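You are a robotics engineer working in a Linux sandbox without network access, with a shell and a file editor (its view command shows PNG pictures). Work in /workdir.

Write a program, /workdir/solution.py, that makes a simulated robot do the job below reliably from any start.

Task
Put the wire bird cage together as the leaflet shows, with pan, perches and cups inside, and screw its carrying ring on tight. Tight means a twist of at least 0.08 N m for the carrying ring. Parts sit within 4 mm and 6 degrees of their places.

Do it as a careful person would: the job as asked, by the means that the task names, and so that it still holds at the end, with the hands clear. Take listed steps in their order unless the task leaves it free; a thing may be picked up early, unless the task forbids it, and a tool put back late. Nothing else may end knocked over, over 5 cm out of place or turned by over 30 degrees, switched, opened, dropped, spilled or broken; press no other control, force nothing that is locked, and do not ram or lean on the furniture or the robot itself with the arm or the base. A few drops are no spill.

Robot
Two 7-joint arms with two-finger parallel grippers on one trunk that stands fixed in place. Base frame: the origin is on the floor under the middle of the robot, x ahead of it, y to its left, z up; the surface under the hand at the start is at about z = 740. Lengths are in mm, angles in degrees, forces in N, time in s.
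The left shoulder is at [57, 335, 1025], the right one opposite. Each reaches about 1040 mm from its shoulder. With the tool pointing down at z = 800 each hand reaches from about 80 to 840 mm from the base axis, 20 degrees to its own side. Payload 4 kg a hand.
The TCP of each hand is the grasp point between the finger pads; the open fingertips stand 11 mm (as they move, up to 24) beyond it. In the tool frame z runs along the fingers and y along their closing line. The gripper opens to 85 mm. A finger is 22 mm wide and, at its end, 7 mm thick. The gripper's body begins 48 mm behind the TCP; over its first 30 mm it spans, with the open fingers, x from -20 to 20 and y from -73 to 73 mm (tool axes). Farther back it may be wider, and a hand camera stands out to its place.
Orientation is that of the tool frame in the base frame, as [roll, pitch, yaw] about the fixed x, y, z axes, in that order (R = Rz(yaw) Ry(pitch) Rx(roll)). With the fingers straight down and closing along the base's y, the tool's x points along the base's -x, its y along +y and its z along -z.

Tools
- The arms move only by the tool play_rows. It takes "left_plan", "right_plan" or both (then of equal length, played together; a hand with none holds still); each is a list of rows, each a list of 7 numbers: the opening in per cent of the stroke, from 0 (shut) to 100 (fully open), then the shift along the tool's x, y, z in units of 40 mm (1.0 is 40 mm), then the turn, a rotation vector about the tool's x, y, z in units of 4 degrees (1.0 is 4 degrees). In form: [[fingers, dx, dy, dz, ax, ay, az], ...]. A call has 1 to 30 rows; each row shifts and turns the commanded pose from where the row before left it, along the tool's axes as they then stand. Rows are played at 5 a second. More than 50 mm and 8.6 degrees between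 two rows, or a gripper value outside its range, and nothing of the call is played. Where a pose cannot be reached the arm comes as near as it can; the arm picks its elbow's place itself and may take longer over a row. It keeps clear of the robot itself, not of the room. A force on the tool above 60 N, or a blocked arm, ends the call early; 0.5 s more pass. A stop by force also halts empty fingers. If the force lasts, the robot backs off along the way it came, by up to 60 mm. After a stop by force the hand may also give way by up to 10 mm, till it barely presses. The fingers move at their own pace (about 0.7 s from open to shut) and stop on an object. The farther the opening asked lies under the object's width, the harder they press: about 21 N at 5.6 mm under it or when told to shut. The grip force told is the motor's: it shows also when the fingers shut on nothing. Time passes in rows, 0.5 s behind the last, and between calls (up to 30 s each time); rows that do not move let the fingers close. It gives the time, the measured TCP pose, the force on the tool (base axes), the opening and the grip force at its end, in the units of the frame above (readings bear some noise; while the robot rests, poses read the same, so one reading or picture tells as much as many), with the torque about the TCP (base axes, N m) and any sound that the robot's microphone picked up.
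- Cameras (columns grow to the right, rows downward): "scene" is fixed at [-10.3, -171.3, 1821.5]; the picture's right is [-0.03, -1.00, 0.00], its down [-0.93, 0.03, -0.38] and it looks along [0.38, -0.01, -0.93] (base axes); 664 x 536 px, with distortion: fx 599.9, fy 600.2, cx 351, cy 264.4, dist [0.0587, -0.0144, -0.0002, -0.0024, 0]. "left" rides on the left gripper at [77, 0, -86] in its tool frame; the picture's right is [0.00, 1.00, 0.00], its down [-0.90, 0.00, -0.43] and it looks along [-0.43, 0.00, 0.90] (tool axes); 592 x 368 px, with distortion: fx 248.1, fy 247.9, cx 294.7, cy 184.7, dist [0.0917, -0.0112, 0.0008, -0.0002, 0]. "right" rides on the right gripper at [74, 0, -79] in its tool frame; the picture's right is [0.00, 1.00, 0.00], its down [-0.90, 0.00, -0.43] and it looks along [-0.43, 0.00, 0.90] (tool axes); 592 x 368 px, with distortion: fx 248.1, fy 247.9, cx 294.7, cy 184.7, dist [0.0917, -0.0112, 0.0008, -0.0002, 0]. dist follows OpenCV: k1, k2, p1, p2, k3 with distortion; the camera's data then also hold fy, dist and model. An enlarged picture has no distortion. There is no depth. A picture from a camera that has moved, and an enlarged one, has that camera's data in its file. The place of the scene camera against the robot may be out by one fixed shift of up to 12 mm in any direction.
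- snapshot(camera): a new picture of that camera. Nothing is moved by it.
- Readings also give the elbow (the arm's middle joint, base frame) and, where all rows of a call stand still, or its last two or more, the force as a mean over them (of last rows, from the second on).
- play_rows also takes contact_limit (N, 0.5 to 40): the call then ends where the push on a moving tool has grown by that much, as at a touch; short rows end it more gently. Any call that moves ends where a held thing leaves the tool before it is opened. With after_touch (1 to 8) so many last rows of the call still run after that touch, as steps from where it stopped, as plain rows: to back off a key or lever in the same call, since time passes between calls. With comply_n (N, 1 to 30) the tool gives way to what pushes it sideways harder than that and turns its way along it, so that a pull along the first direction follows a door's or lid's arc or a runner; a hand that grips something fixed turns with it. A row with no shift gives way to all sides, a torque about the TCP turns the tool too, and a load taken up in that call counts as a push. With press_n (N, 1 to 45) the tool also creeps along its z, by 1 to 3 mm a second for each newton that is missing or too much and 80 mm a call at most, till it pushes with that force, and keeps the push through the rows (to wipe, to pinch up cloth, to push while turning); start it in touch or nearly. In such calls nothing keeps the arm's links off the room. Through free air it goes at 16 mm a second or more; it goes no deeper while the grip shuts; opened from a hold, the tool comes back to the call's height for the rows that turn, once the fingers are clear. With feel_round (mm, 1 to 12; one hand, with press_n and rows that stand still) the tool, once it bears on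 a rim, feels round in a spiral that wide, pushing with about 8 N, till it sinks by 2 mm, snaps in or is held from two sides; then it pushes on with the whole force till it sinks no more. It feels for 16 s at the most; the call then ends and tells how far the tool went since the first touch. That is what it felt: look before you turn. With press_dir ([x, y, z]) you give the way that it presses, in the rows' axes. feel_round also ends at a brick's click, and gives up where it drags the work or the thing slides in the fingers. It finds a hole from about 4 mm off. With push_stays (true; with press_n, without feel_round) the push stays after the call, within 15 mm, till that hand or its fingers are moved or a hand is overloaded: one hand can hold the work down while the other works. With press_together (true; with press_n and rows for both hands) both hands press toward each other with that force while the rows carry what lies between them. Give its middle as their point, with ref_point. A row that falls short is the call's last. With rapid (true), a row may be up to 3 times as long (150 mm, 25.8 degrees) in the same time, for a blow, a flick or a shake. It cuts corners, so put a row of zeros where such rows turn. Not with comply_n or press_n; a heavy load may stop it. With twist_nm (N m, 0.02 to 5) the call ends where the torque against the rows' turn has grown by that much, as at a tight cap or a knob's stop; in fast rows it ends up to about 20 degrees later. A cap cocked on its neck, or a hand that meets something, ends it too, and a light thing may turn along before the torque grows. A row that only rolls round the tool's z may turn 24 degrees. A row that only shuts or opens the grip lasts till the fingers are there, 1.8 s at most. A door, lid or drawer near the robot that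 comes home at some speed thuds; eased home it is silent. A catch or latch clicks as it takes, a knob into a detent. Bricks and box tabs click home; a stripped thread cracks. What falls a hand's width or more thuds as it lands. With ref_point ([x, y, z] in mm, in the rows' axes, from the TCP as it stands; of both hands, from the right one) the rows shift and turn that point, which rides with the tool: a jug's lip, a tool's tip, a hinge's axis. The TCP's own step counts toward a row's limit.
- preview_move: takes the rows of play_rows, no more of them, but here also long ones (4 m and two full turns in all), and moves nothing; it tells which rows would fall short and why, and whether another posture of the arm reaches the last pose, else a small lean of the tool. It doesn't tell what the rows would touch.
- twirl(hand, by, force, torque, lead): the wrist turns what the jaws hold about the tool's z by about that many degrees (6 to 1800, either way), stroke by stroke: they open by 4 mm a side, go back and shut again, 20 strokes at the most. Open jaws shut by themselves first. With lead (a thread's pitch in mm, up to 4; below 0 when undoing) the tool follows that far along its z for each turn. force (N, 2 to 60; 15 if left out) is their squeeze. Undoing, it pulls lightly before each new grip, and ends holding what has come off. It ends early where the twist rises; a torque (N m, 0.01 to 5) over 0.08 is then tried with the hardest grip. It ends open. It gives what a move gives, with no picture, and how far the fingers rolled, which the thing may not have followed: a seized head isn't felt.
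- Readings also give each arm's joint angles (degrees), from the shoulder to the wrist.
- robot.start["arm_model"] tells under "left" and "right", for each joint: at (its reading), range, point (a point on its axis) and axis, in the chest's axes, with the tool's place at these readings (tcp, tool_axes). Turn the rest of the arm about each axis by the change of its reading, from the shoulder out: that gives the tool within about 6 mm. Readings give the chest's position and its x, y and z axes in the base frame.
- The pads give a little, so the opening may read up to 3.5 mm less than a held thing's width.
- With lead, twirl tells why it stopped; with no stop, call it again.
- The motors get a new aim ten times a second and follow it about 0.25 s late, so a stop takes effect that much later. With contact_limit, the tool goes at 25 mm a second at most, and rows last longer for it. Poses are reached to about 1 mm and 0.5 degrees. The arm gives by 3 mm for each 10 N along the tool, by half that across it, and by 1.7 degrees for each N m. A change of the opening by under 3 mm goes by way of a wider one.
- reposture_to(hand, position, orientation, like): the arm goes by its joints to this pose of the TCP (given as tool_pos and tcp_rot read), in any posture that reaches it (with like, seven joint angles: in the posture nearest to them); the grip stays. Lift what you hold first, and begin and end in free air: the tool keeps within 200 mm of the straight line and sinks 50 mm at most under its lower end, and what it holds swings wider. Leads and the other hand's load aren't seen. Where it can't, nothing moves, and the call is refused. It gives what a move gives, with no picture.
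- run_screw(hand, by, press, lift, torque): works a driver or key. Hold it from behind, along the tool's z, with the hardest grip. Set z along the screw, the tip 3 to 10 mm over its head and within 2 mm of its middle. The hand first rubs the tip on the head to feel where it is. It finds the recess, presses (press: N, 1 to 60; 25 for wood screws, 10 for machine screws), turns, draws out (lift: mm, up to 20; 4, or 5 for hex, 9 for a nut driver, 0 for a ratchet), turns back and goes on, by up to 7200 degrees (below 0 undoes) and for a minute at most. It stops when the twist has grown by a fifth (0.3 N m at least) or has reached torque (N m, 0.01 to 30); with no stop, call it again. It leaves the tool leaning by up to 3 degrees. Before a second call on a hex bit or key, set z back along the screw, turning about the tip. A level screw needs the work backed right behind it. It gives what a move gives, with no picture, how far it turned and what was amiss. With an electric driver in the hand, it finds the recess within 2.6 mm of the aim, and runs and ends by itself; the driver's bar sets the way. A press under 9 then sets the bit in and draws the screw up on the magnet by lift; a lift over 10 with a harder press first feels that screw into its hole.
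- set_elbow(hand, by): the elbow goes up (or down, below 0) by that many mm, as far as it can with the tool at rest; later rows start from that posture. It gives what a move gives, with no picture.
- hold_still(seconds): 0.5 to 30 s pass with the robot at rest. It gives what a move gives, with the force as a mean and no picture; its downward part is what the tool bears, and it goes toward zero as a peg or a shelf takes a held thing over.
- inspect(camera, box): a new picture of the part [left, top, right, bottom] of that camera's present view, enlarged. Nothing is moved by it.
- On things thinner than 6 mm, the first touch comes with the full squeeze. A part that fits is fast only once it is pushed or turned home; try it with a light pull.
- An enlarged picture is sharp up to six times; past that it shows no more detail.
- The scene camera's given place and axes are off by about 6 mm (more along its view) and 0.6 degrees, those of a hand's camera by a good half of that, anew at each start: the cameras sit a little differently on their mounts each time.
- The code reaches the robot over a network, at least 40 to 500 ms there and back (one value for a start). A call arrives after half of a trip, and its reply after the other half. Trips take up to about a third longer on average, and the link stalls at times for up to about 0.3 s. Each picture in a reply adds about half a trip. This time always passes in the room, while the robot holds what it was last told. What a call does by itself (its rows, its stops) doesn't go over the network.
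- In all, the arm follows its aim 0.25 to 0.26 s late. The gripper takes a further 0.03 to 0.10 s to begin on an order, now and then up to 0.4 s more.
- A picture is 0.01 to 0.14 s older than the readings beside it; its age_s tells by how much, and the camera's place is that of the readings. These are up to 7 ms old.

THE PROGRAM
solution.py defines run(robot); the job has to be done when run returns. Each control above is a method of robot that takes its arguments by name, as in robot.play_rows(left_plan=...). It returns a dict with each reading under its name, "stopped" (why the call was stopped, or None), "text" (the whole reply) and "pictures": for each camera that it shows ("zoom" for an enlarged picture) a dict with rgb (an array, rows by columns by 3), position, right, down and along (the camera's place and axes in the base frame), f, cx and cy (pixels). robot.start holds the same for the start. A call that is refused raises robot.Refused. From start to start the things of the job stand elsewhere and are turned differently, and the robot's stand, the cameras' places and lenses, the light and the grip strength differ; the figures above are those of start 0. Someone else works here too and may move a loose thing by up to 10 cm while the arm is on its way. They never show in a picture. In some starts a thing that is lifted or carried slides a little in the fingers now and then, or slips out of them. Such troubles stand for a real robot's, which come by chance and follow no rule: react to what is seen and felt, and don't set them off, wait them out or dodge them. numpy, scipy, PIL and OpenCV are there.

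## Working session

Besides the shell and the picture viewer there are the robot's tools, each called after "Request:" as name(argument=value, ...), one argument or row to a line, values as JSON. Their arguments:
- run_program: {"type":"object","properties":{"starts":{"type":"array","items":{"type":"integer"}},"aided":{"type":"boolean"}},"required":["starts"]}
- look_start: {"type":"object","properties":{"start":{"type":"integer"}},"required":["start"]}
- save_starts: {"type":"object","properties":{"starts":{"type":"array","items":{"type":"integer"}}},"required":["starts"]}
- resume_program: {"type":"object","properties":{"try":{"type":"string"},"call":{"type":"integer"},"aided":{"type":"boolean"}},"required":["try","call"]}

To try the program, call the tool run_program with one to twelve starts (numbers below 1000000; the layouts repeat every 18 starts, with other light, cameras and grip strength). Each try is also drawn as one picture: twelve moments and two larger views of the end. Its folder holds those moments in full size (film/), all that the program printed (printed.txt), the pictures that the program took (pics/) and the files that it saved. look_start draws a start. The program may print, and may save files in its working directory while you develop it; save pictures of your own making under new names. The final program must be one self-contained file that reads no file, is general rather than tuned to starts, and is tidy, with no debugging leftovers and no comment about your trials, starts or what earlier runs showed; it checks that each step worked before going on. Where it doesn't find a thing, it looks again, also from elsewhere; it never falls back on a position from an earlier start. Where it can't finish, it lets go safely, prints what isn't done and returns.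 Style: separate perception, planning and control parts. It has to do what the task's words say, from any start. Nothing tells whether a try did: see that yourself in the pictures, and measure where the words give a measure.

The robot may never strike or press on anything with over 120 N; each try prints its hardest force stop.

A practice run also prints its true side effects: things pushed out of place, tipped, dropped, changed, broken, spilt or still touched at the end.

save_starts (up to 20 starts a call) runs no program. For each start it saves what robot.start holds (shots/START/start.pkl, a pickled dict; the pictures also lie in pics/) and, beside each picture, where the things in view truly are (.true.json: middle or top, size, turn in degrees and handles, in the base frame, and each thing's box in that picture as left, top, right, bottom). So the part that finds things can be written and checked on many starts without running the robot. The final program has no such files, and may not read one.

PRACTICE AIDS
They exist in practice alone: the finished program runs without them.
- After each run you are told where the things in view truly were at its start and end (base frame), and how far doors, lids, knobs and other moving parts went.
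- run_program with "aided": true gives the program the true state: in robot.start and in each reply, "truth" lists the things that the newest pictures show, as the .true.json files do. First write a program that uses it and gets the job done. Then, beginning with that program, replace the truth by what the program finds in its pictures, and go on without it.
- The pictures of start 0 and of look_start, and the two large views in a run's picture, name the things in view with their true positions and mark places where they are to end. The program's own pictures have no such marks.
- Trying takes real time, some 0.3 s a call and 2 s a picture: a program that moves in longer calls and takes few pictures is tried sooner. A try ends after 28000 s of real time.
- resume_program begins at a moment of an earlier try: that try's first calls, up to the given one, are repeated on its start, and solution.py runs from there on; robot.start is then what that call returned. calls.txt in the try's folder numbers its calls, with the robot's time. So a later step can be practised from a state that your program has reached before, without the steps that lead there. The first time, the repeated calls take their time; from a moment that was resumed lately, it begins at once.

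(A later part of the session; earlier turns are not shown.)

View /tmp/m.png

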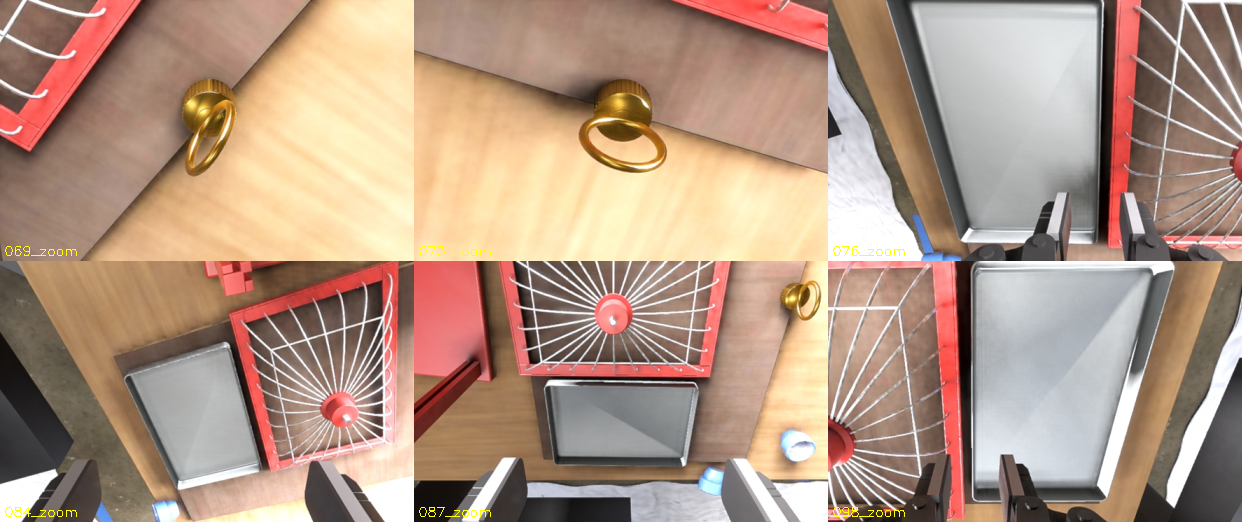

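Request:
run_program(
  starts=[208,209,210,211,212,213,214,215,216,217,218,219],
)

```text
start 208: the program ran to its end; ended at 736 s after 407 calls; force stops 0; side effects: none; picture: runs/048_start208/film.png
truly, at the start (base frame, mm): cage base middle [383.0, -172.0, 818.0], turned 101.0 degrees; tin pan middle [327.0, -435.0, 758.0], turned -90.0 degrees; cage roof middle [500.0, -445.0, 791.0], turned -90.0 degrees; long cage wall middle [562.0, 186.0, 819.0], turned -86.0 degrees; long cage wall middle [492.0, 181.0, 819.0], turned -86.0 degrees; ringed cage wall middle [415.0, 176.0, 817.0], turned -86.0 degrees; cage door wall middle [319.0, 169.0, 819.0], turned -86.0 degrees; wooden perch middle [357.0, 64.0, 764.0], turned -86.0 degrees; blue feed cup middle [535.0, -667.0, 756.0], turned 1.0 degrees; wooden perch middle [360.0, 21.0, 764.0], turned -86.0 degrees; blue feed cup middle [296.0, -601.0, 765.0], turned 61.0 degrees; carrying ring middle [348.0, -691.0, 765.0], turned -48.0 degrees; parts board middle [431.0, 142.0, 755.0], turned -86.0 degrees; leaflet middle [762.0, -196.0, 873.0], turned -100.0 degrees; parts board middle [425.0, -470.0, 744.0], turned -90.0 degrees
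truly, at the end (base frame, mm): cage base middle [383.0, -171.0, 818.0], turned 102.0 degrees; tin pan middle [383.0, -171.0, 763.0], turned -78.0 degrees; cage roof middle [384.0, -171.0, 930.0], turned -79.0 degrees; long cage wall middle [319.0, -185.0, 824.0], turned -79.0 degrees; long cage wall middle [449.0, -158.0, 824.0], turned 102.0 degrees; ringed cage wall middle [367.0, -93.0, 824.0], turned -168.0 degrees; cage door wall middle [404.0, -269.0, 824.0], turned 12.0 degrees; wooden perch middle [392.0, -210.0, 846.0], turned -78.0 degrees; blue feed cup middle [397.0, -91.0, 855.0], turned 67.0 degrees; wooden perch middle [376.0, -132.0, 846.0], turned -78.0 degrees; blue feed cup middle [338.0, -102.0, 855.0], turned 158.0 degrees; carrying ring middle [384.0, -171.0, 989.0], turned 116.0 degrees; parts board middle [425.0, -470.0, 744.0], turned -90.0 degrees

start 209: the program ran to its end; ended at 805 s after 468 calls; force stops 0; side effects: none; picture: runs/048_start209/film.png
truly, at the start (base frame, mm): cage base middle [481.0, -165.0, 818.0], turned 32.0 degrees; tin pan middle [439.0, -465.0, 758.0], turned -84.0 degrees; cage roof middle [612.0, -457.0, 791.0], turned -84.0 degrees; long cage wall middle [660.0, 167.0, 819.0], turned -90.0 degrees; long cage wall middle [590.0, 167.0, 819.0], turned -90.0 degrees; ringed cage wall middle [512.0, 166.0, 817.0], turned -90.0 degrees; cage door wall middle [416.0, 165.0, 819.0], turned -90.0 degrees; wooden perch middle [447.0, 59.0, 764.0], turned -90.0 degrees; blue feed cup middle [659.0, -605.0, 765.0], turned -141.0 degrees; wooden perch middle [447.0, 16.0, 764.0], turned -90.0 degrees; blue feed cup middle [446.0, -642.0, 765.0], turned -160.0 degrees; carrying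 ring middle [384.0, -700.0, 748.0], turned -171.0 degrees; parts board middle [527.0, 131.0, 755.0], turned -90.0 degrees
truly, at the end (base frame, mm): cage base middle [481.0, -163.0, 818.0], turned 32.0 degrees; tin pan middle [481.0, -163.0, 763.0], turned -148.0 degrees; cage roof middle [481.0, -163.0, 930.0], turned 31.0 degrees; long cage wall middle [515.0, -219.0, 824.0], turned 32.0 degrees; long cage wall middle [447.0, -107.0, 824.0], turned -148.0 degrees; ringed cage wall middle [413.0, -205.0, 824.0], turned -58.0 degrees; cage door wall middle [566.0, -111.0, 824.0], turned 122.0 degrees; wooden perch middle [447.0, -184.0, 846.0], turned -149.0 degrees; blue feed cup middle [400.0, -178.0, 855.0], turned -66.0 degrees; wooden perch middle [515.0, -143.0, 846.0], turned -149.0 degrees; blue feed cup middle [432.0, -230.0, 855.0], turned -108.0 degrees; carrying ring middle [481.0, -163.0, 989.0], turned -74.0 degrees; parts board middle [540.0, -489.0, 744.0], turned -84.0 degrees

start 210: the program ran to its end; ended at 845 s after 427 calls; force stops 0; side effects: none; picture: runs/048_start210/film.png
truly, at the start (base frame, mm): cage base middle [404.0, -102.0, 818.0], turned -170.0 degrees; tin pan middle [392.0, -346.0, 758.0], turned -94.0 degrees; cage roof middle [564.0, -368.0, 791.0], turned -94.0 degrees; long cage wall middle [604.0, 206.0, 819.0], turned -93.0 degrees; long cage wall middle [534.0, 210.0, 819.0], turned -93.0 degrees; ringed cage wall middle [456.0, 215.0, 817.0], turned -93.0 degrees; cage door wall middle [361.0, 220.0, 819.0], turned -93.0 degrees; wooden perch middle [385.0, 112.0, 764.0], turned -93.0 degrees; wooden perch middle [382.0, 69.0, 764.0], turned -93.0 degrees; blue feed cup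 middle [603.0, -657.0, 756.0], turned -29.0 degrees; carrying ring middle [503.0, -654.0, 765.0], turned -136.0 degrees; parts board middle [469.0, 179.0, 755.0], turned -93.0 degrees; leaflet middle [824.0, -85.0, 873.0], turned -98.0 degrees; parts board middle [488.0, -387.0, 744.0], turned -94.0 degrees
truly, at the end (base frame, mm): cage base middle [403.0, -103.0, 818.0], turned -171.0 degrees; tin pan middle [403.0, -104.0, 763.0], turned 9.0 degrees; cage roof middle [402.0, -103.0, 930.0], turned 9.0 degrees; long cage wall middle [414.0, -168.0, 824.0], turned 9.0 degrees; long cage wall middle [392.0, -38.0, 824.0], turned -171.0 degrees; ringed cage wall middle [324.0, -116.0, 824.0], turned -81.0 degrees; cage door wall middle [502.0, -87.0, 824.0], turned 99.0 degrees; wooden perch middle [442.0, -96.0, 846.0], turned -171.0 degrees; blue feed cup middle [323.0, -86.0, 855.0], turned 66.0 degrees; wooden perch middle [363.0, -109.0, 846.0], turned -171.0 degrees; blue feed cup middle [332.0, -145.0, 855.0], turned 36.0 degrees; carrying ring middle [402.0, -103.0, 989.0], turned 128.0 degrees; parts board middle [488.0, -387.0, 744.0], turned -94.0 degrees

start 211: the program ran to its end; ended at 783 s after 435 calls; force stops 0; side effects: none; picture: runs/048_start211/film.png
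truly, at the start (base frame, mm): cage base middle [376.0, -190.0, 818.0], turned -179.0 degrees; tin pan middle [294.0, -395.0, 758.0], turned 86.0 degrees; cage roof middle [488.0, -447.0, 791.0], turned -94.0 degrees; long cage wall middle [577.0, 149.0, 819.0], turned -92.0 degrees; long cage wall middle [507.0, 151.0, 819.0], turned -92.0 degrees; ringed cage wall middle [429.0, 153.0, 817.0], turned -92.0 degrees; cage door wall middle [334.0, 156.0, 819.0], turned -92.0 degrees; wooden perch middle [361.0, 48.0, 764.0], turned -92.0 degrees; blue feed cup middle [416.0, -637.0, 757.0], turned 153.0 degrees; wooden perch middle [360.0, 5.0, 764.0], turned -92.0 degrees; blue feed cup middle [655.0, -675.0, 756.0], turned -173.0 degrees; carrying ring middle [292.0, -521.0, 774.0], turned 76.0 degrees; parts board middle [411.0, -467.0, 744.0], turned -94.0 degrees; parts board middle [443.0, 118.0, 755.0], turned -92.0 degrees; leaflet middle [759.0, -192.0, 873.0], turned -91.0 degrees
truly, at the end (base frame, mm): cage base middle [376.0, -190.0, 818.0], turned -179.0 degrees; tin pan middle [377.0, -189.0, 763.0], turned -179.0 degrees; cage roof middle [377.0, -190.0, 930.0], turned 0.0 degrees; long cage wall middle [376.0, -124.0, 824.0], turned -179.0 degrees; long cage wall middle [377.0, -256.0, 824.0], turned 1.0 degrees; ringed cage wall middle [296.0, -191.0, 824.0], turned -89.0 degrees; cage door wall middle [476.0, -189.0, 824.0], turned 90.0 degrees; wooden perch middle [416.0, -190.0, 846.0], turned -180.0 degrees; blue feed cup middle [300.0, -221.0, 855.0], turned 171.0 degrees; wooden perch middle [336.0, -190.0, 846.0], turned -180.0 degrees; blue feed cup middle [299.0, -162.0, 855.0], turned -108.0 degrees; carrying ring middle [377.0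, -190.0, 989.0], turned 120.0 degrees; parts board middle [411.0, -467.0, 744.0], turned -94.0 degrees

start 212: the program ran to its end; ended at 777 s after 424 calls; force stops 0; side effects: none; picture: runs/048_start212/film.png
truly, at the start (base frame, mm): cage base middle [369.0, -164.0, 818.0], turned -23.0 degrees; tin pan middle [322.0, -435.0, 758.0], turned -87.0 degrees; cage roof middle [495.0, -436.0, 791.0], turned -87.0 degrees; long cage wall middle [568.0, 154.0, 819.0], turned -91.0 degrees; long cage wall middle [498.0, 155.0, 819.0], turned -91.0 degrees; ringed cage wall middle [420.0, 156.0, 817.0], turned -91.0 degrees; cage door wall middle [324.0, 158.0, 819.0], turned -91.0 degrees; wooden perch middle [352.0, 51.0, 764.0], turned -91.0 degrees; blue feed cup middle [314.0, -700.0, 756.0], turned -143.0 degrees; wooden perch middle [351.0, 8.0, 764.0], turned -91.0 degrees; blue feed cup middle [569.0, -736.0, 756.0], turned 10.0 degrees; carrying ring middle [559.0, -637.0, 765.0], turned -159.0 degrees; parts board middle [434.0, 121.0, 755.0], turned -91.0 degrees; leaflet middle [757.0, -166.0, 873.0], turned -87.0 degrees; parts board middle [422.0, -465.0, 744.0], turned -87.0 degrees
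truly, at the end (base frame, mm): cage base middle [370.0, -164.0, 818.0], turned -23.0 degrees; tin pan middle [369.0, -164.0, 763.0], turned -23.0 degrees; cage roof middle [370.0, -164.0, 930.0], turned -24.0 degrees; long cage wall middle [396.0, -103.0, 824.0], turned 157.0 degrees; long cage wall middle [344.0, -225.0, 824.0], turned -23.0 degrees; ringed cage wall middle [296.0, -133.0, 824.0], turned -113.0 degrees; cage door wall middle [462.0, -204.0, 824.0], turned 67.0 degrees; wooden perch middle [407.0, -179.0, 846.0], turned 157.0 degrees; blue feed cup middle [312.0, -106.0, 855.0], turned -48.0 degrees; wooden perch middle [334.0, -148.0, 846.0], turned -23.0 degrees; blue feed cup middle [287.0, -161.0, 855.0], turned 85.0 degrees; carrying ring middle [370.0, -164.0, 989.0], turned -68.0 degrees; parts board middle [422.0, -465.0, 744.0], turned -87.0 degrees

start 213: the program ran to its end; ended at 660 s after 420 calls; force stops 0; side effects: none; picture: runs/048_start213/film.png
truly, at the start (base frame, mm): cage base middle [443.0, -68.0, 818.0], turned -84.0 degrees; tin pan middle [298.0, -383.0, 758.0], turned -80.0 degrees; cage roof middle [570.0, -447.0, 791.0], turned 153.0 degrees; long cage wall middle [558.0, 271.0, 819.0], turned -91.0 degrees; long cage wall middle [488.0, 272.0, 819.0], turned -91.0 degrees; ringed cage wall middle [410.0, 273.0, 817.0], turned -91.0 degrees; cage door wall middle [314.0, 274.0, 819.0], turned -91.0 degrees; wooden perch middle [343.0, 167.0, 764.0], turned -91.0 degrees; blue feed cup middle [326.0, -619.0, 756.0], turned 80.0 degrees; wooden perch middle [343.0, 124.0, 764.0], turned -91.0 degrees; blue feed cup middle [292.0, -112.0, 756.0], turned 82.0 degrees; carrying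 ring middle [504.0, -612.0, 765.0], turned -123.0 degrees; leaflet middle [728.0, -42.0, 873.0], turned -96.0 degrees; parts board middle [424.0, 238.0, 755.0], turned -91.0 degrees; parts board middle [425.0, -370.0, 744.0], turned -90.0 degrees
truly, at the end (base frame, mm): cage base middle [443.0, -68.0, 818.0], turned -84.0 degrees; tin pan middle [442.0, -69.0, 763.0], turned -84.0 degrees; cage roof middle [443.0, -69.0, 930.0], turned -84.0 degrees; long cage wall middle [377.0, -75.0, 824.0], turned -84.0 degrees; long cage wall middle [509.0, -61.0, 824.0], turned 96.0 degrees; ringed cage wall middle [452.0, -148.0, 824.0], turned 6.0 degrees; cage door wall middle [433.0, 31.0, 824.0], turned -174.0 degrees; wooden perch middle [439.0, -29.0, 846.0], turned -84.0 degrees; blue feed cup middle [482.0, -141.0, 855.0], turned 145.0 degrees; wooden perch middle [449.0, -108.0, 846.0], turned -84.0 degrees; blue feed cup middle [421.0, -149.0, 855.0], turned 130.0 degrees; carrying ring middle [443.0, -69.0, 989.0], turned 125.0 degrees; parts board middle [425.0, -370.0, 744.0], turned -90.0 degrees

start 214: the program ran to its end; ended at 915 s after 460 calls; force stops 0; side effects: none; picture: runs/048_start214/film.png
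truly, at the start (base frame, mm): cage base middle [461.0, -170.0, 818.0], turned -90.0 degrees; tin pan middle [328.0, -378.0, 758.0], turned -177.0 degrees; cage roof middle [519.0, -426.0, 791.0], turned -88.0 degrees; long cage wall middle [565.0, 156.0, 819.0], turned -95.0 degrees; long cage wall middle [495.0, 162.0, 819.0], turned -95.0 degrees; ringed cage wall middle [418.0, 169.0, 817.0], turned -95.0 degrees; cage door wall middle [322.0, 177.0, 819.0], turned -95.0 degrees; wooden perch middle [343.0, 68.0, 764.0], turned -95.0 degrees; blue feed cup middle [264.0, -584.0, 757.0], turned -107.0 degrees; wooden perch middle [340.0, 25.0, 764.0], turned -95.0 degrees; blue feed cup middle [316.0, -656.0, 756.0], turned 84.0 degrees; carrying ring middle [494.0, -698.0, 765.0], turned -4.0 degrees; parts board middle [429.0, 133.0, 755.0], turned -95.0 degrees; leaflet middle [745.0, -138.0, 873.0], turned -88.0 degrees; parts board middle [445.0, -453.0, 744.0], turned -88.0 degrees
truly, at the end (base frame, mm): cage base middle [375.0, -157.0, 818.0], turned -90.0 degrees; tin pan middle [375.0, -156.0, 763.0], turned -89.0 degrees; cage roof middle [375.0, -157.0, 930.0], turned -90.0 degrees; long cage wall middle [309.0, -157.0, 824.0], turned -90.0 degrees; long cage wall middle [442.0, -157.0, 824.0], turned 91.0 degrees; ringed cage wall middle [376.0, -237.0, 824.0], turned 0.0 degrees; cage door wall middle [375.0, -57.0, 824.0], turned -180.0 degrees; wooden perch middle [376.0, -117.0, 846.0], turned -90.0 degrees; blue feed cup middle [346.0, -235.0, 855.0], turned 12.0 degrees; wooden perch middle [376.0, -197.0, 846.0], turned -90.0 degrees; blue feed cup middle [406.0, -234.0, 855.0], turned 150.0 degrees; carrying ring middle [375.0,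 -157.0, 989.0], turned 120.0 degrees; parts board middle [445.0, -453.0, 744.0], turned -88.0 degrees
Setback: the base is not where it was.

start 215: the program ran to its end; ended at 726 s after 417 calls; force stops 0; side effects: none; picture: runs/048_start215/film.png
truly, at the start (base frame, mm): cage base middle [568.0, -165.0, 818.0], turned -88.0 degrees; tin pan middle [427.0, -435.0, 758.0], turned -90.0 degrees; cage roof middle [600.0, -445.0, 791.0], turned -90.0 degrees; long cage wall middle [650.0, 162.0, 819.0], turned -88.0 degrees; long cage wall middle [580.0, 160.0, 819.0], turned -88.0 degrees; ringed cage wall middle [502.0, 158.0, 817.0], turned -88.0 degrees; cage door wall middle [406.0, 155.0, 819.0], turned -88.0 degrees; wooden perch middle [440.0, 49.0, 764.0], turned -88.0 degrees; blue feed cup middle [623.0, -664.0, 756.0], turned -63.0 degrees; wooden perch middle [441.0, 6.0, 764.0], turned -88.0 degrees; blue feed cup middle [404.0, -249.0, 756.0], turned 29.0 degrees; carrying ring middle [432.0, -649.0, 765.0], turned -37.0 degrees; parts board middle [518.0, 123.0, 755.0], turned -88.0 degrees; parts board middle [525.0, -470.0, 744.0], turned -90.0 degrees; leaflet middle [873.0, -120.0, 873.0], turned -87.0 degrees
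truly, at the end (base frame, mm): cage base middle [569.0, -165.0, 818.0], turned -88.0 degrees; tin pan middle [570.0, -164.0, 763.0], turned -88.0 degrees; cage roof middle [570.0, -165.0, 930.0], turned -88.0 degrees; long cage wall middle [503.0, -167.0, 824.0], turned -88.0 degrees; long cage wall middle [635.0, -162.0, 824.0], turned 92.0 degrees; ringed cage wall middle [566.0, -85.0, 824.0], turned -177.0 degrees; cage door wall middle [573.0, -265.0, 824.0], turned 2.0 degrees; wooden perch middle [568.0, -124.0, 846.0], turned -88.0 degrees; blue feed cup middle [536.0, -89.0, 855.0], turned -11.0 degrees; wooden perch middle [570.0, -204.0, 846.0], turned -88.0 degrees; blue feed cup middle [596.0, -85.0, 855.0], turned -7.0 degrees; carrying ring middle [570.0, -165.0, 989.0], turned 106.0 degrees; parts board middle [525.0, -470.0, 744.0], turned -90.0 degrees

start 216: the program ran to its end; ended at 862 s after 460 calls; force stops 0; side effects: none; picture: runs/048_start216/film.png
truly, at the start (base frame, mm): cage base middle [468.0, -182.0, 818.0], turned -94.0 degrees; tin pan middle [327.0, -435.0, 758.0], turned -90.0 degrees; cage roof middle [534.0, -520.0, 791.0], turned -175.0 degrees; long cage wall middle [568.0, 143.0, 819.0], turned -98.0 degrees; long cage wall middle [499.0, 152.0, 819.0], turned -98.0 degrees; ringed cage wall middle [422.0, 163.0, 817.0], turned -98.0 degrees; cage door wall middle [327.0, 175.0, 819.0], turned -98.0 degrees; wooden perch middle [342.0, 65.0, 764.0], turned -98.0 degrees; blue feed cup middle [301.0, -643.0, 756.0], turned -180.0 degrees; wooden perch middle [336.0, 23.0, 764.0], turned -98.0 degrees; blue feed cup middle [285.0, -187.0, 756.0], turned -51.0 degrees; carrying ring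 middle [538.0, -713.0, 765.0], turned 26.0 degrees; parts board middle [431.0, 126.0, 755.0], turned -98.0 degrees; leaflet middle [738.0, -155.0, 873.0], turned -87.0 degrees
truly, at the end (base frame, mm): cage base middle [469.0, -181.0, 818.0], turned -94.0 degrees; tin pan middle [469.0, -181.0, 763.0], turned -95.0 degrees; cage roof middle [470.0, -181.0, 930.0], turned -94.0 degrees; long cage wall middle [403.0, -177.0, 824.0], turned -94.0 degrees; long cage wall middle [535.0, -187.0, 824.0], turned 86.0 degrees; ringed cage wall middle [463.0, -261.0, 824.0], turned -4.0 degrees; cage door wall middle [477.0, -81.0, 824.0], turned 176.0 degrees; wooden perch middle [473.0, -142.0, 846.0], turned -94.0 degrees; blue feed cup middle [433.0, -257.0, 855.0], turned -121.0 degrees; wooden perch middle [467.0, -222.0, 846.0], turned -94.0 degrees; blue feed cup middle [493.0, -260.0, 855.0], turned -80.0 degrees; carrying ring middle [470.0, -181.0, 989.0], turned -64.0 degrees; parts board middle [425.0, -470.0, 744.0], turned -90.0 degrees

start 217: the program ran to its end; ended at 835 s after 477 calls; force stops 0; side effects: none; picture: runs/048_start217/film.png
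truly, at the start (base frame, mm): cage base middle [532.0, -153.0, 818.0], turned -174.0 degrees; tin pan middle [377.0, -385.0, 758.0], turned -90.0 degrees; cage roof middle [550.0, -395.0, 791.0], turned -90.0 degrees; long cage wall middle [604.0, 208.0, 819.0], turned -95.0 degrees; long cage wall middle [534.0, 214.0, 819.0], turned -95.0 degrees; ringed cage wall middle [457.0, 222.0, 817.0], turned -95.0 degrees; cage door wall middle [361.0, 231.0, 819.0], turned -95.0 degrees; wooden perch middle [381.0, 121.0, 764.0], turned -95.0 degrees; blue feed cup middle [341.0, -618.0, 756.0], turned -104.0 degrees; wooden perch middle [377.0, 78.0, 764.0], turned -95.0 degrees; blue feed cup middle [365.0, -529.0, 765.0], turned -165.0 degrees; carrying ring middle [651.0, -609.0, 765.0], turned 166.0 degrees; parts board middle [467.0, 185.0, 755.0], turned -95.0 degrees; leaflet middle [795.0, -148.0, 873.0], turned -89.0 degrees; parts board middle [475.0, -420.0, 744.0], turned -90.0 degrees
truly, at the end (base frame, mm): cage base middle [532.0, -153.0, 818.0], turned -174.0 degrees; tin pan middle [533.0, -152.0, 763.0], turned -174.0 degrees; cage roof middle [533.0, -152.0, 930.0], turned 6.0 degrees; long cage wall middle [539.0, -219.0, 824.0], turned 6.0 degrees; long cage wall middle [525.0, -87.0, 824.0], turned -174.0 degrees; ringed cage wall middle [612.0, -144.0, 824.0], turned 96.0 degrees; cage door wall middle [433.0, -164.0, 824.0], turned -84.0 degrees; wooden perch middle [571.0, -149.0, 846.0], turned -174.0 degrees; blue feed cup middle [606.0, -114.0, 855.0], turned -33.0 degrees; wooden perch middle [492.0, -157.0, 846.0], turned -174.0 degrees; blue feed cup middle [613.0, -174.0, 855.0], turned -116.0 degrees; carrying ring middle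 [533.0, -152.0, 989.0], turned -68.0 degrees; parts board middle [475.0, -420.0, 744.0], turned -90.0 degrees

start 218: the program ran to its end; ended at 747 s after 457 calls; force stops 0; side effects: none; picture: runs/048_start218/film.png
truly, at the start (base frame, mm): cage base middle [449.0, -84.0, 818.0], turned -91.0 degrees; tin pan middle [342.0, -364.0, 758.0], turned -85.0 degrees; cage roof middle [575.0, -454.0, 789.0], turned 76.0 degrees; long cage wall middle [577.0, 297.0, 819.0], turned -88.0 degrees; long cage wall middle [507.0, 294.0, 819.0], turned -88.0 degrees; ringed cage wall middle [290.0, 5.0, 761.0], turned 85.0 degrees; cage door wall middle [334.0, 288.0, 819.0], turned -88.0 degrees; wooden perch middle [368.0, 182.0, 764.0], turned -88.0 degrees; blue feed cup middle [292.0, -159.0, 756.0], turned 20.0 degrees; wooden perch middle [369.0, 139.0, 764.0], turned -88.0 degrees; blue feed cup middle [391.0, -616.0, 756.0], turned 124.0 degrees; carrying ring middle [306.0, -546.0, 774.0], turned 23.0 degrees; parts board middle [445.0, 257.0, 755.0], turned -88.0 degrees; leaflet middle [764.0, -27.0, 873.0], turned -90.0 degrees; parts board middle [443.0, -390.0, 744.0], turned -85.0 degrees
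truly, at the end (base frame, mm): cage base middle [450.0, -83.0, 818.0], turned -91.0 degrees; tin pan middle [450.0, -82.0, 763.0], turned -91.0 degrees; cage roof middle [450.0, -82.0, 930.0], turned 89.0 degrees; long cage wall middle [384.0, -81.0, 824.0], turned -91.0 degrees; long cage wall middle [516.0, -83.0, 824.0], turned 89.0 degrees; ringed cage wall middle [449.0, -163.0, 824.0], turned -1.0 degrees; cage door wall middle [451.0, 18.0, 824.0], turned 179.0 degrees; wooden perch middle [450.0, -42.0, 846.0], turned -91.0 degrees; blue feed cup middle [418.0, -160.0, 855.0], turned 74.0 degrees; wooden perch middle [450.0, -122.0, 846.0], turned -91.0 degrees; blue feed cup middle [479.0, -161.0, 855.0], turned -164.0 degrees; carrying ring middle [450.0, -82.0, 989.0], turned 119.0 degrees; parts board middle [443.0, -390.0, 744.0], turned -85.0 degrees
Setback: the pan cannot be got at.

start 219: the program ran to its end; ended at 794 s after 456 calls; force stops 0; side effects: none; picture: runs/048_start219/film.png
truly, at the start (base frame, mm): cage base middle [395.0, -168.0, 818.0], turned -164.0 degrees; tin pan middle [351.0, -469.0, 758.0], turned -93.0 degrees; cage roof middle [568.0, -618.0, 789.0], turned 61.0 degrees; long cage wall middle [563.0, 176.0, 819.0], turned -89.0 degrees; long cage wall middle [493.0, 175.0, 819.0], turned -89.0 degrees; ringed cage wall middle [415.0, 174.0, 817.0], turned -89.0 degrees; cage door wall middle [319.0, 173.0, 819.0], turned -89.0 degrees; wooden perch middle [351.0, 66.0, 764.0], turned -89.0 degrees; blue feed cup middle [299.0, -640.0, 765.0], turned 13.0 degrees; wooden perch middle [352.0, 23.0, 764.0], turned -89.0 degrees; blue feed cup middle [380.0, -673.0, 756.0], turned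 34.0 degrees; carrying ring middle [226.0, -453.0, 765.0], turned -89.0 degrees; parts board middle [430.0, 139.0, 755.0], turned -89.0 degrees; leaflet middle [754.0, -180.0, 873.0], turned -95.0 degrees
truly, at the end (base frame, mm): cage base middle [396.0, -168.0, 818.0], turned -164.0 degrees; tin pan middle [396.0, -167.0, 763.0], turned 15.0 degrees; cage roof middle [396.0, -168.0, 930.0], turned -165.0 degrees; long cage wall middle [378.0, -104.0, 824.0], turned -164.0 degrees; long cage wall middle [414.0, -231.0, 824.0], turned 16.0 degrees; ringed cage wall middle [320.0, -190.0, 824.0], turned -74.0 degrees; cage door wall middle [492.0, -141.0, 824.0], turned 106.0 degrees; wooden perch middle [358.0, -179.0, 846.0], turned -164.0 degrees; blue feed cup middle [315.0, -161.0, 855.0], turned 89.0 degrees; wooden perch middle [435.0, -157.0, 846.0], turned -164.0 degrees; blue feed cup middle [331.0, -219.0, 855.0], turned 91.0 degrees; carrying ring middle [396.0, -168.0, 989.0], turned -60.0 degrees; parts board middle [447.0, -509.0, 744.0], turned -93.0 degrees
```

View /workdir/runs/048_start214/film.png

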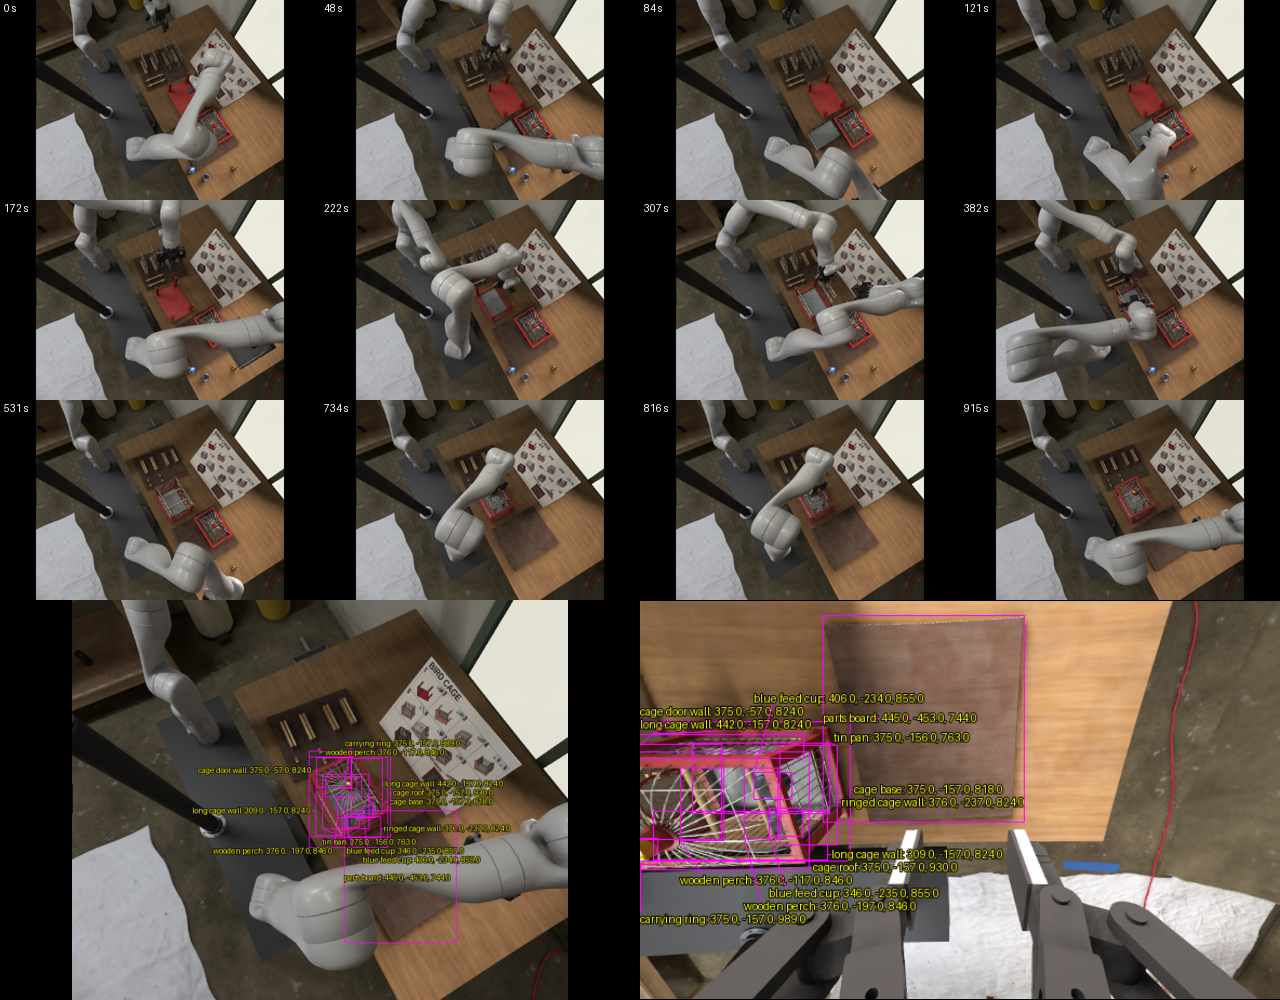

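View /workdir/runs/048_start218/film.png

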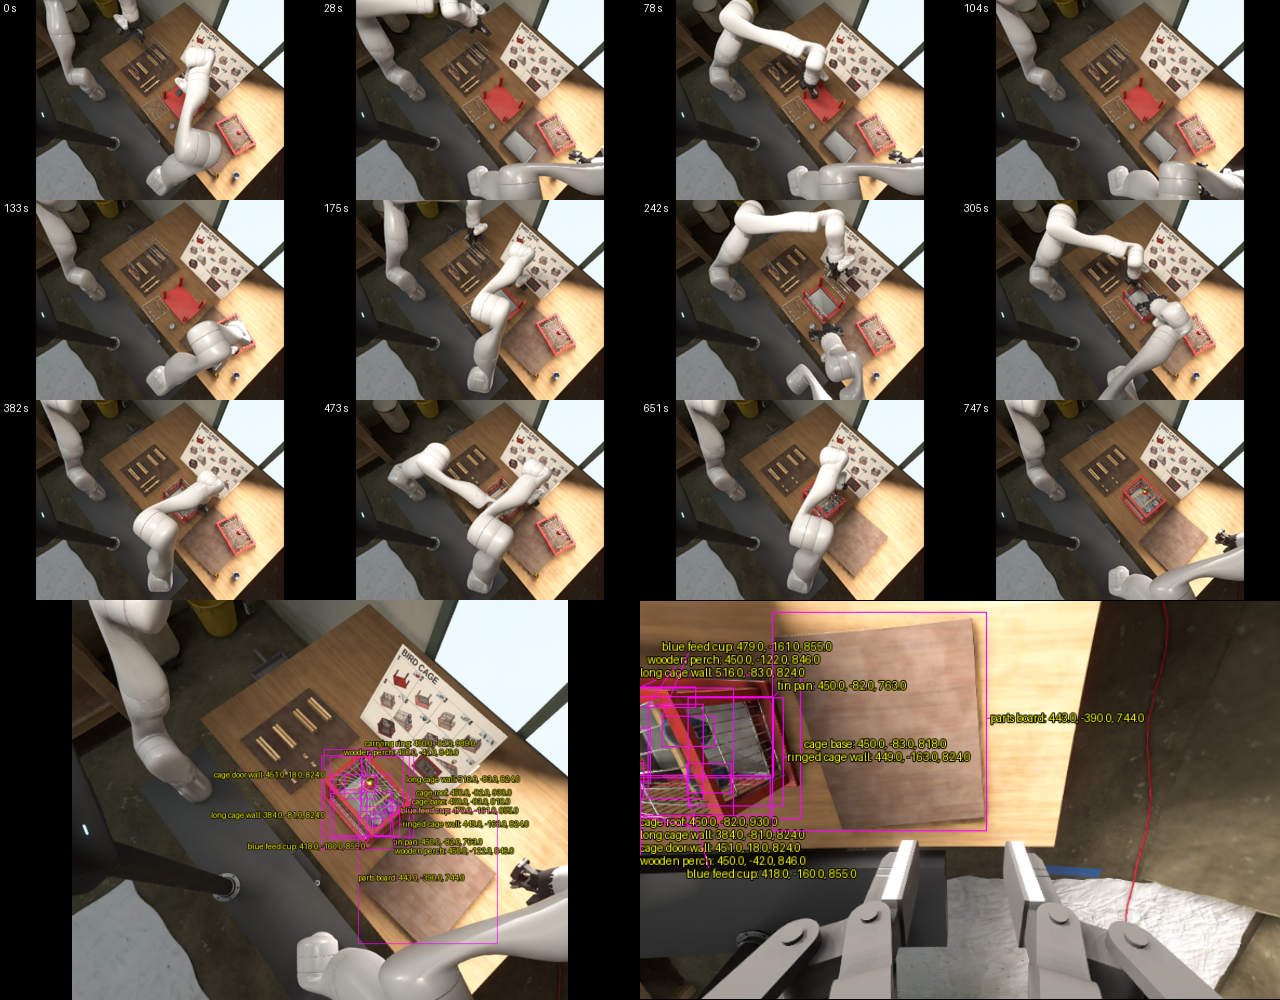

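```bash
cd /workdir && cmp solution.py runs/048_start219/solution.py && cmp solution.py runs/045_start184/solution.py && echo "same file as in all 36 tries"; grep -H . runs/04[568]_start*/printed.txt
```

```text
same file as in all 36 tries
runs/045_start185/printed.txt:Setback: the roof has slipped out of the fingers.
runs/045_start186/printed.txt:Setback: the pan has slipped out of the fingers.
runs/045_start186/printed.txt:Setback: the carrying ring has slipped out of the fingers.
runs/045_start189/printed.txt:Setback: the cup is not where it was.
runs/045_start192/printed.txt:Setback: the roof has slipped out of the fingers.
runs/045_start193/printed.txt:Setback: the cup is not where it was.
runs/045_start195/printed.txt:Setback: the roof has slipped out of the fingers.
runs/046_start203/printed.txt:Setback: the roof is not where it was.
runs/046_start204/printed.txt:Setback: the pan has slipped out of the fingers.
runs/046_start207/printed.txt:Setback: the pan cannot be got at.
runs/046_start207/printed.txt:Setback: the left hand cannot make room.
runs/046_start207/printed.txt:Setback: the roof is not where it was.
runs/048_start214/printed.txt:Setback: the base is not where it was.
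runs/048_start218/printed.txt:Setback: the pan cannot be got at.
```

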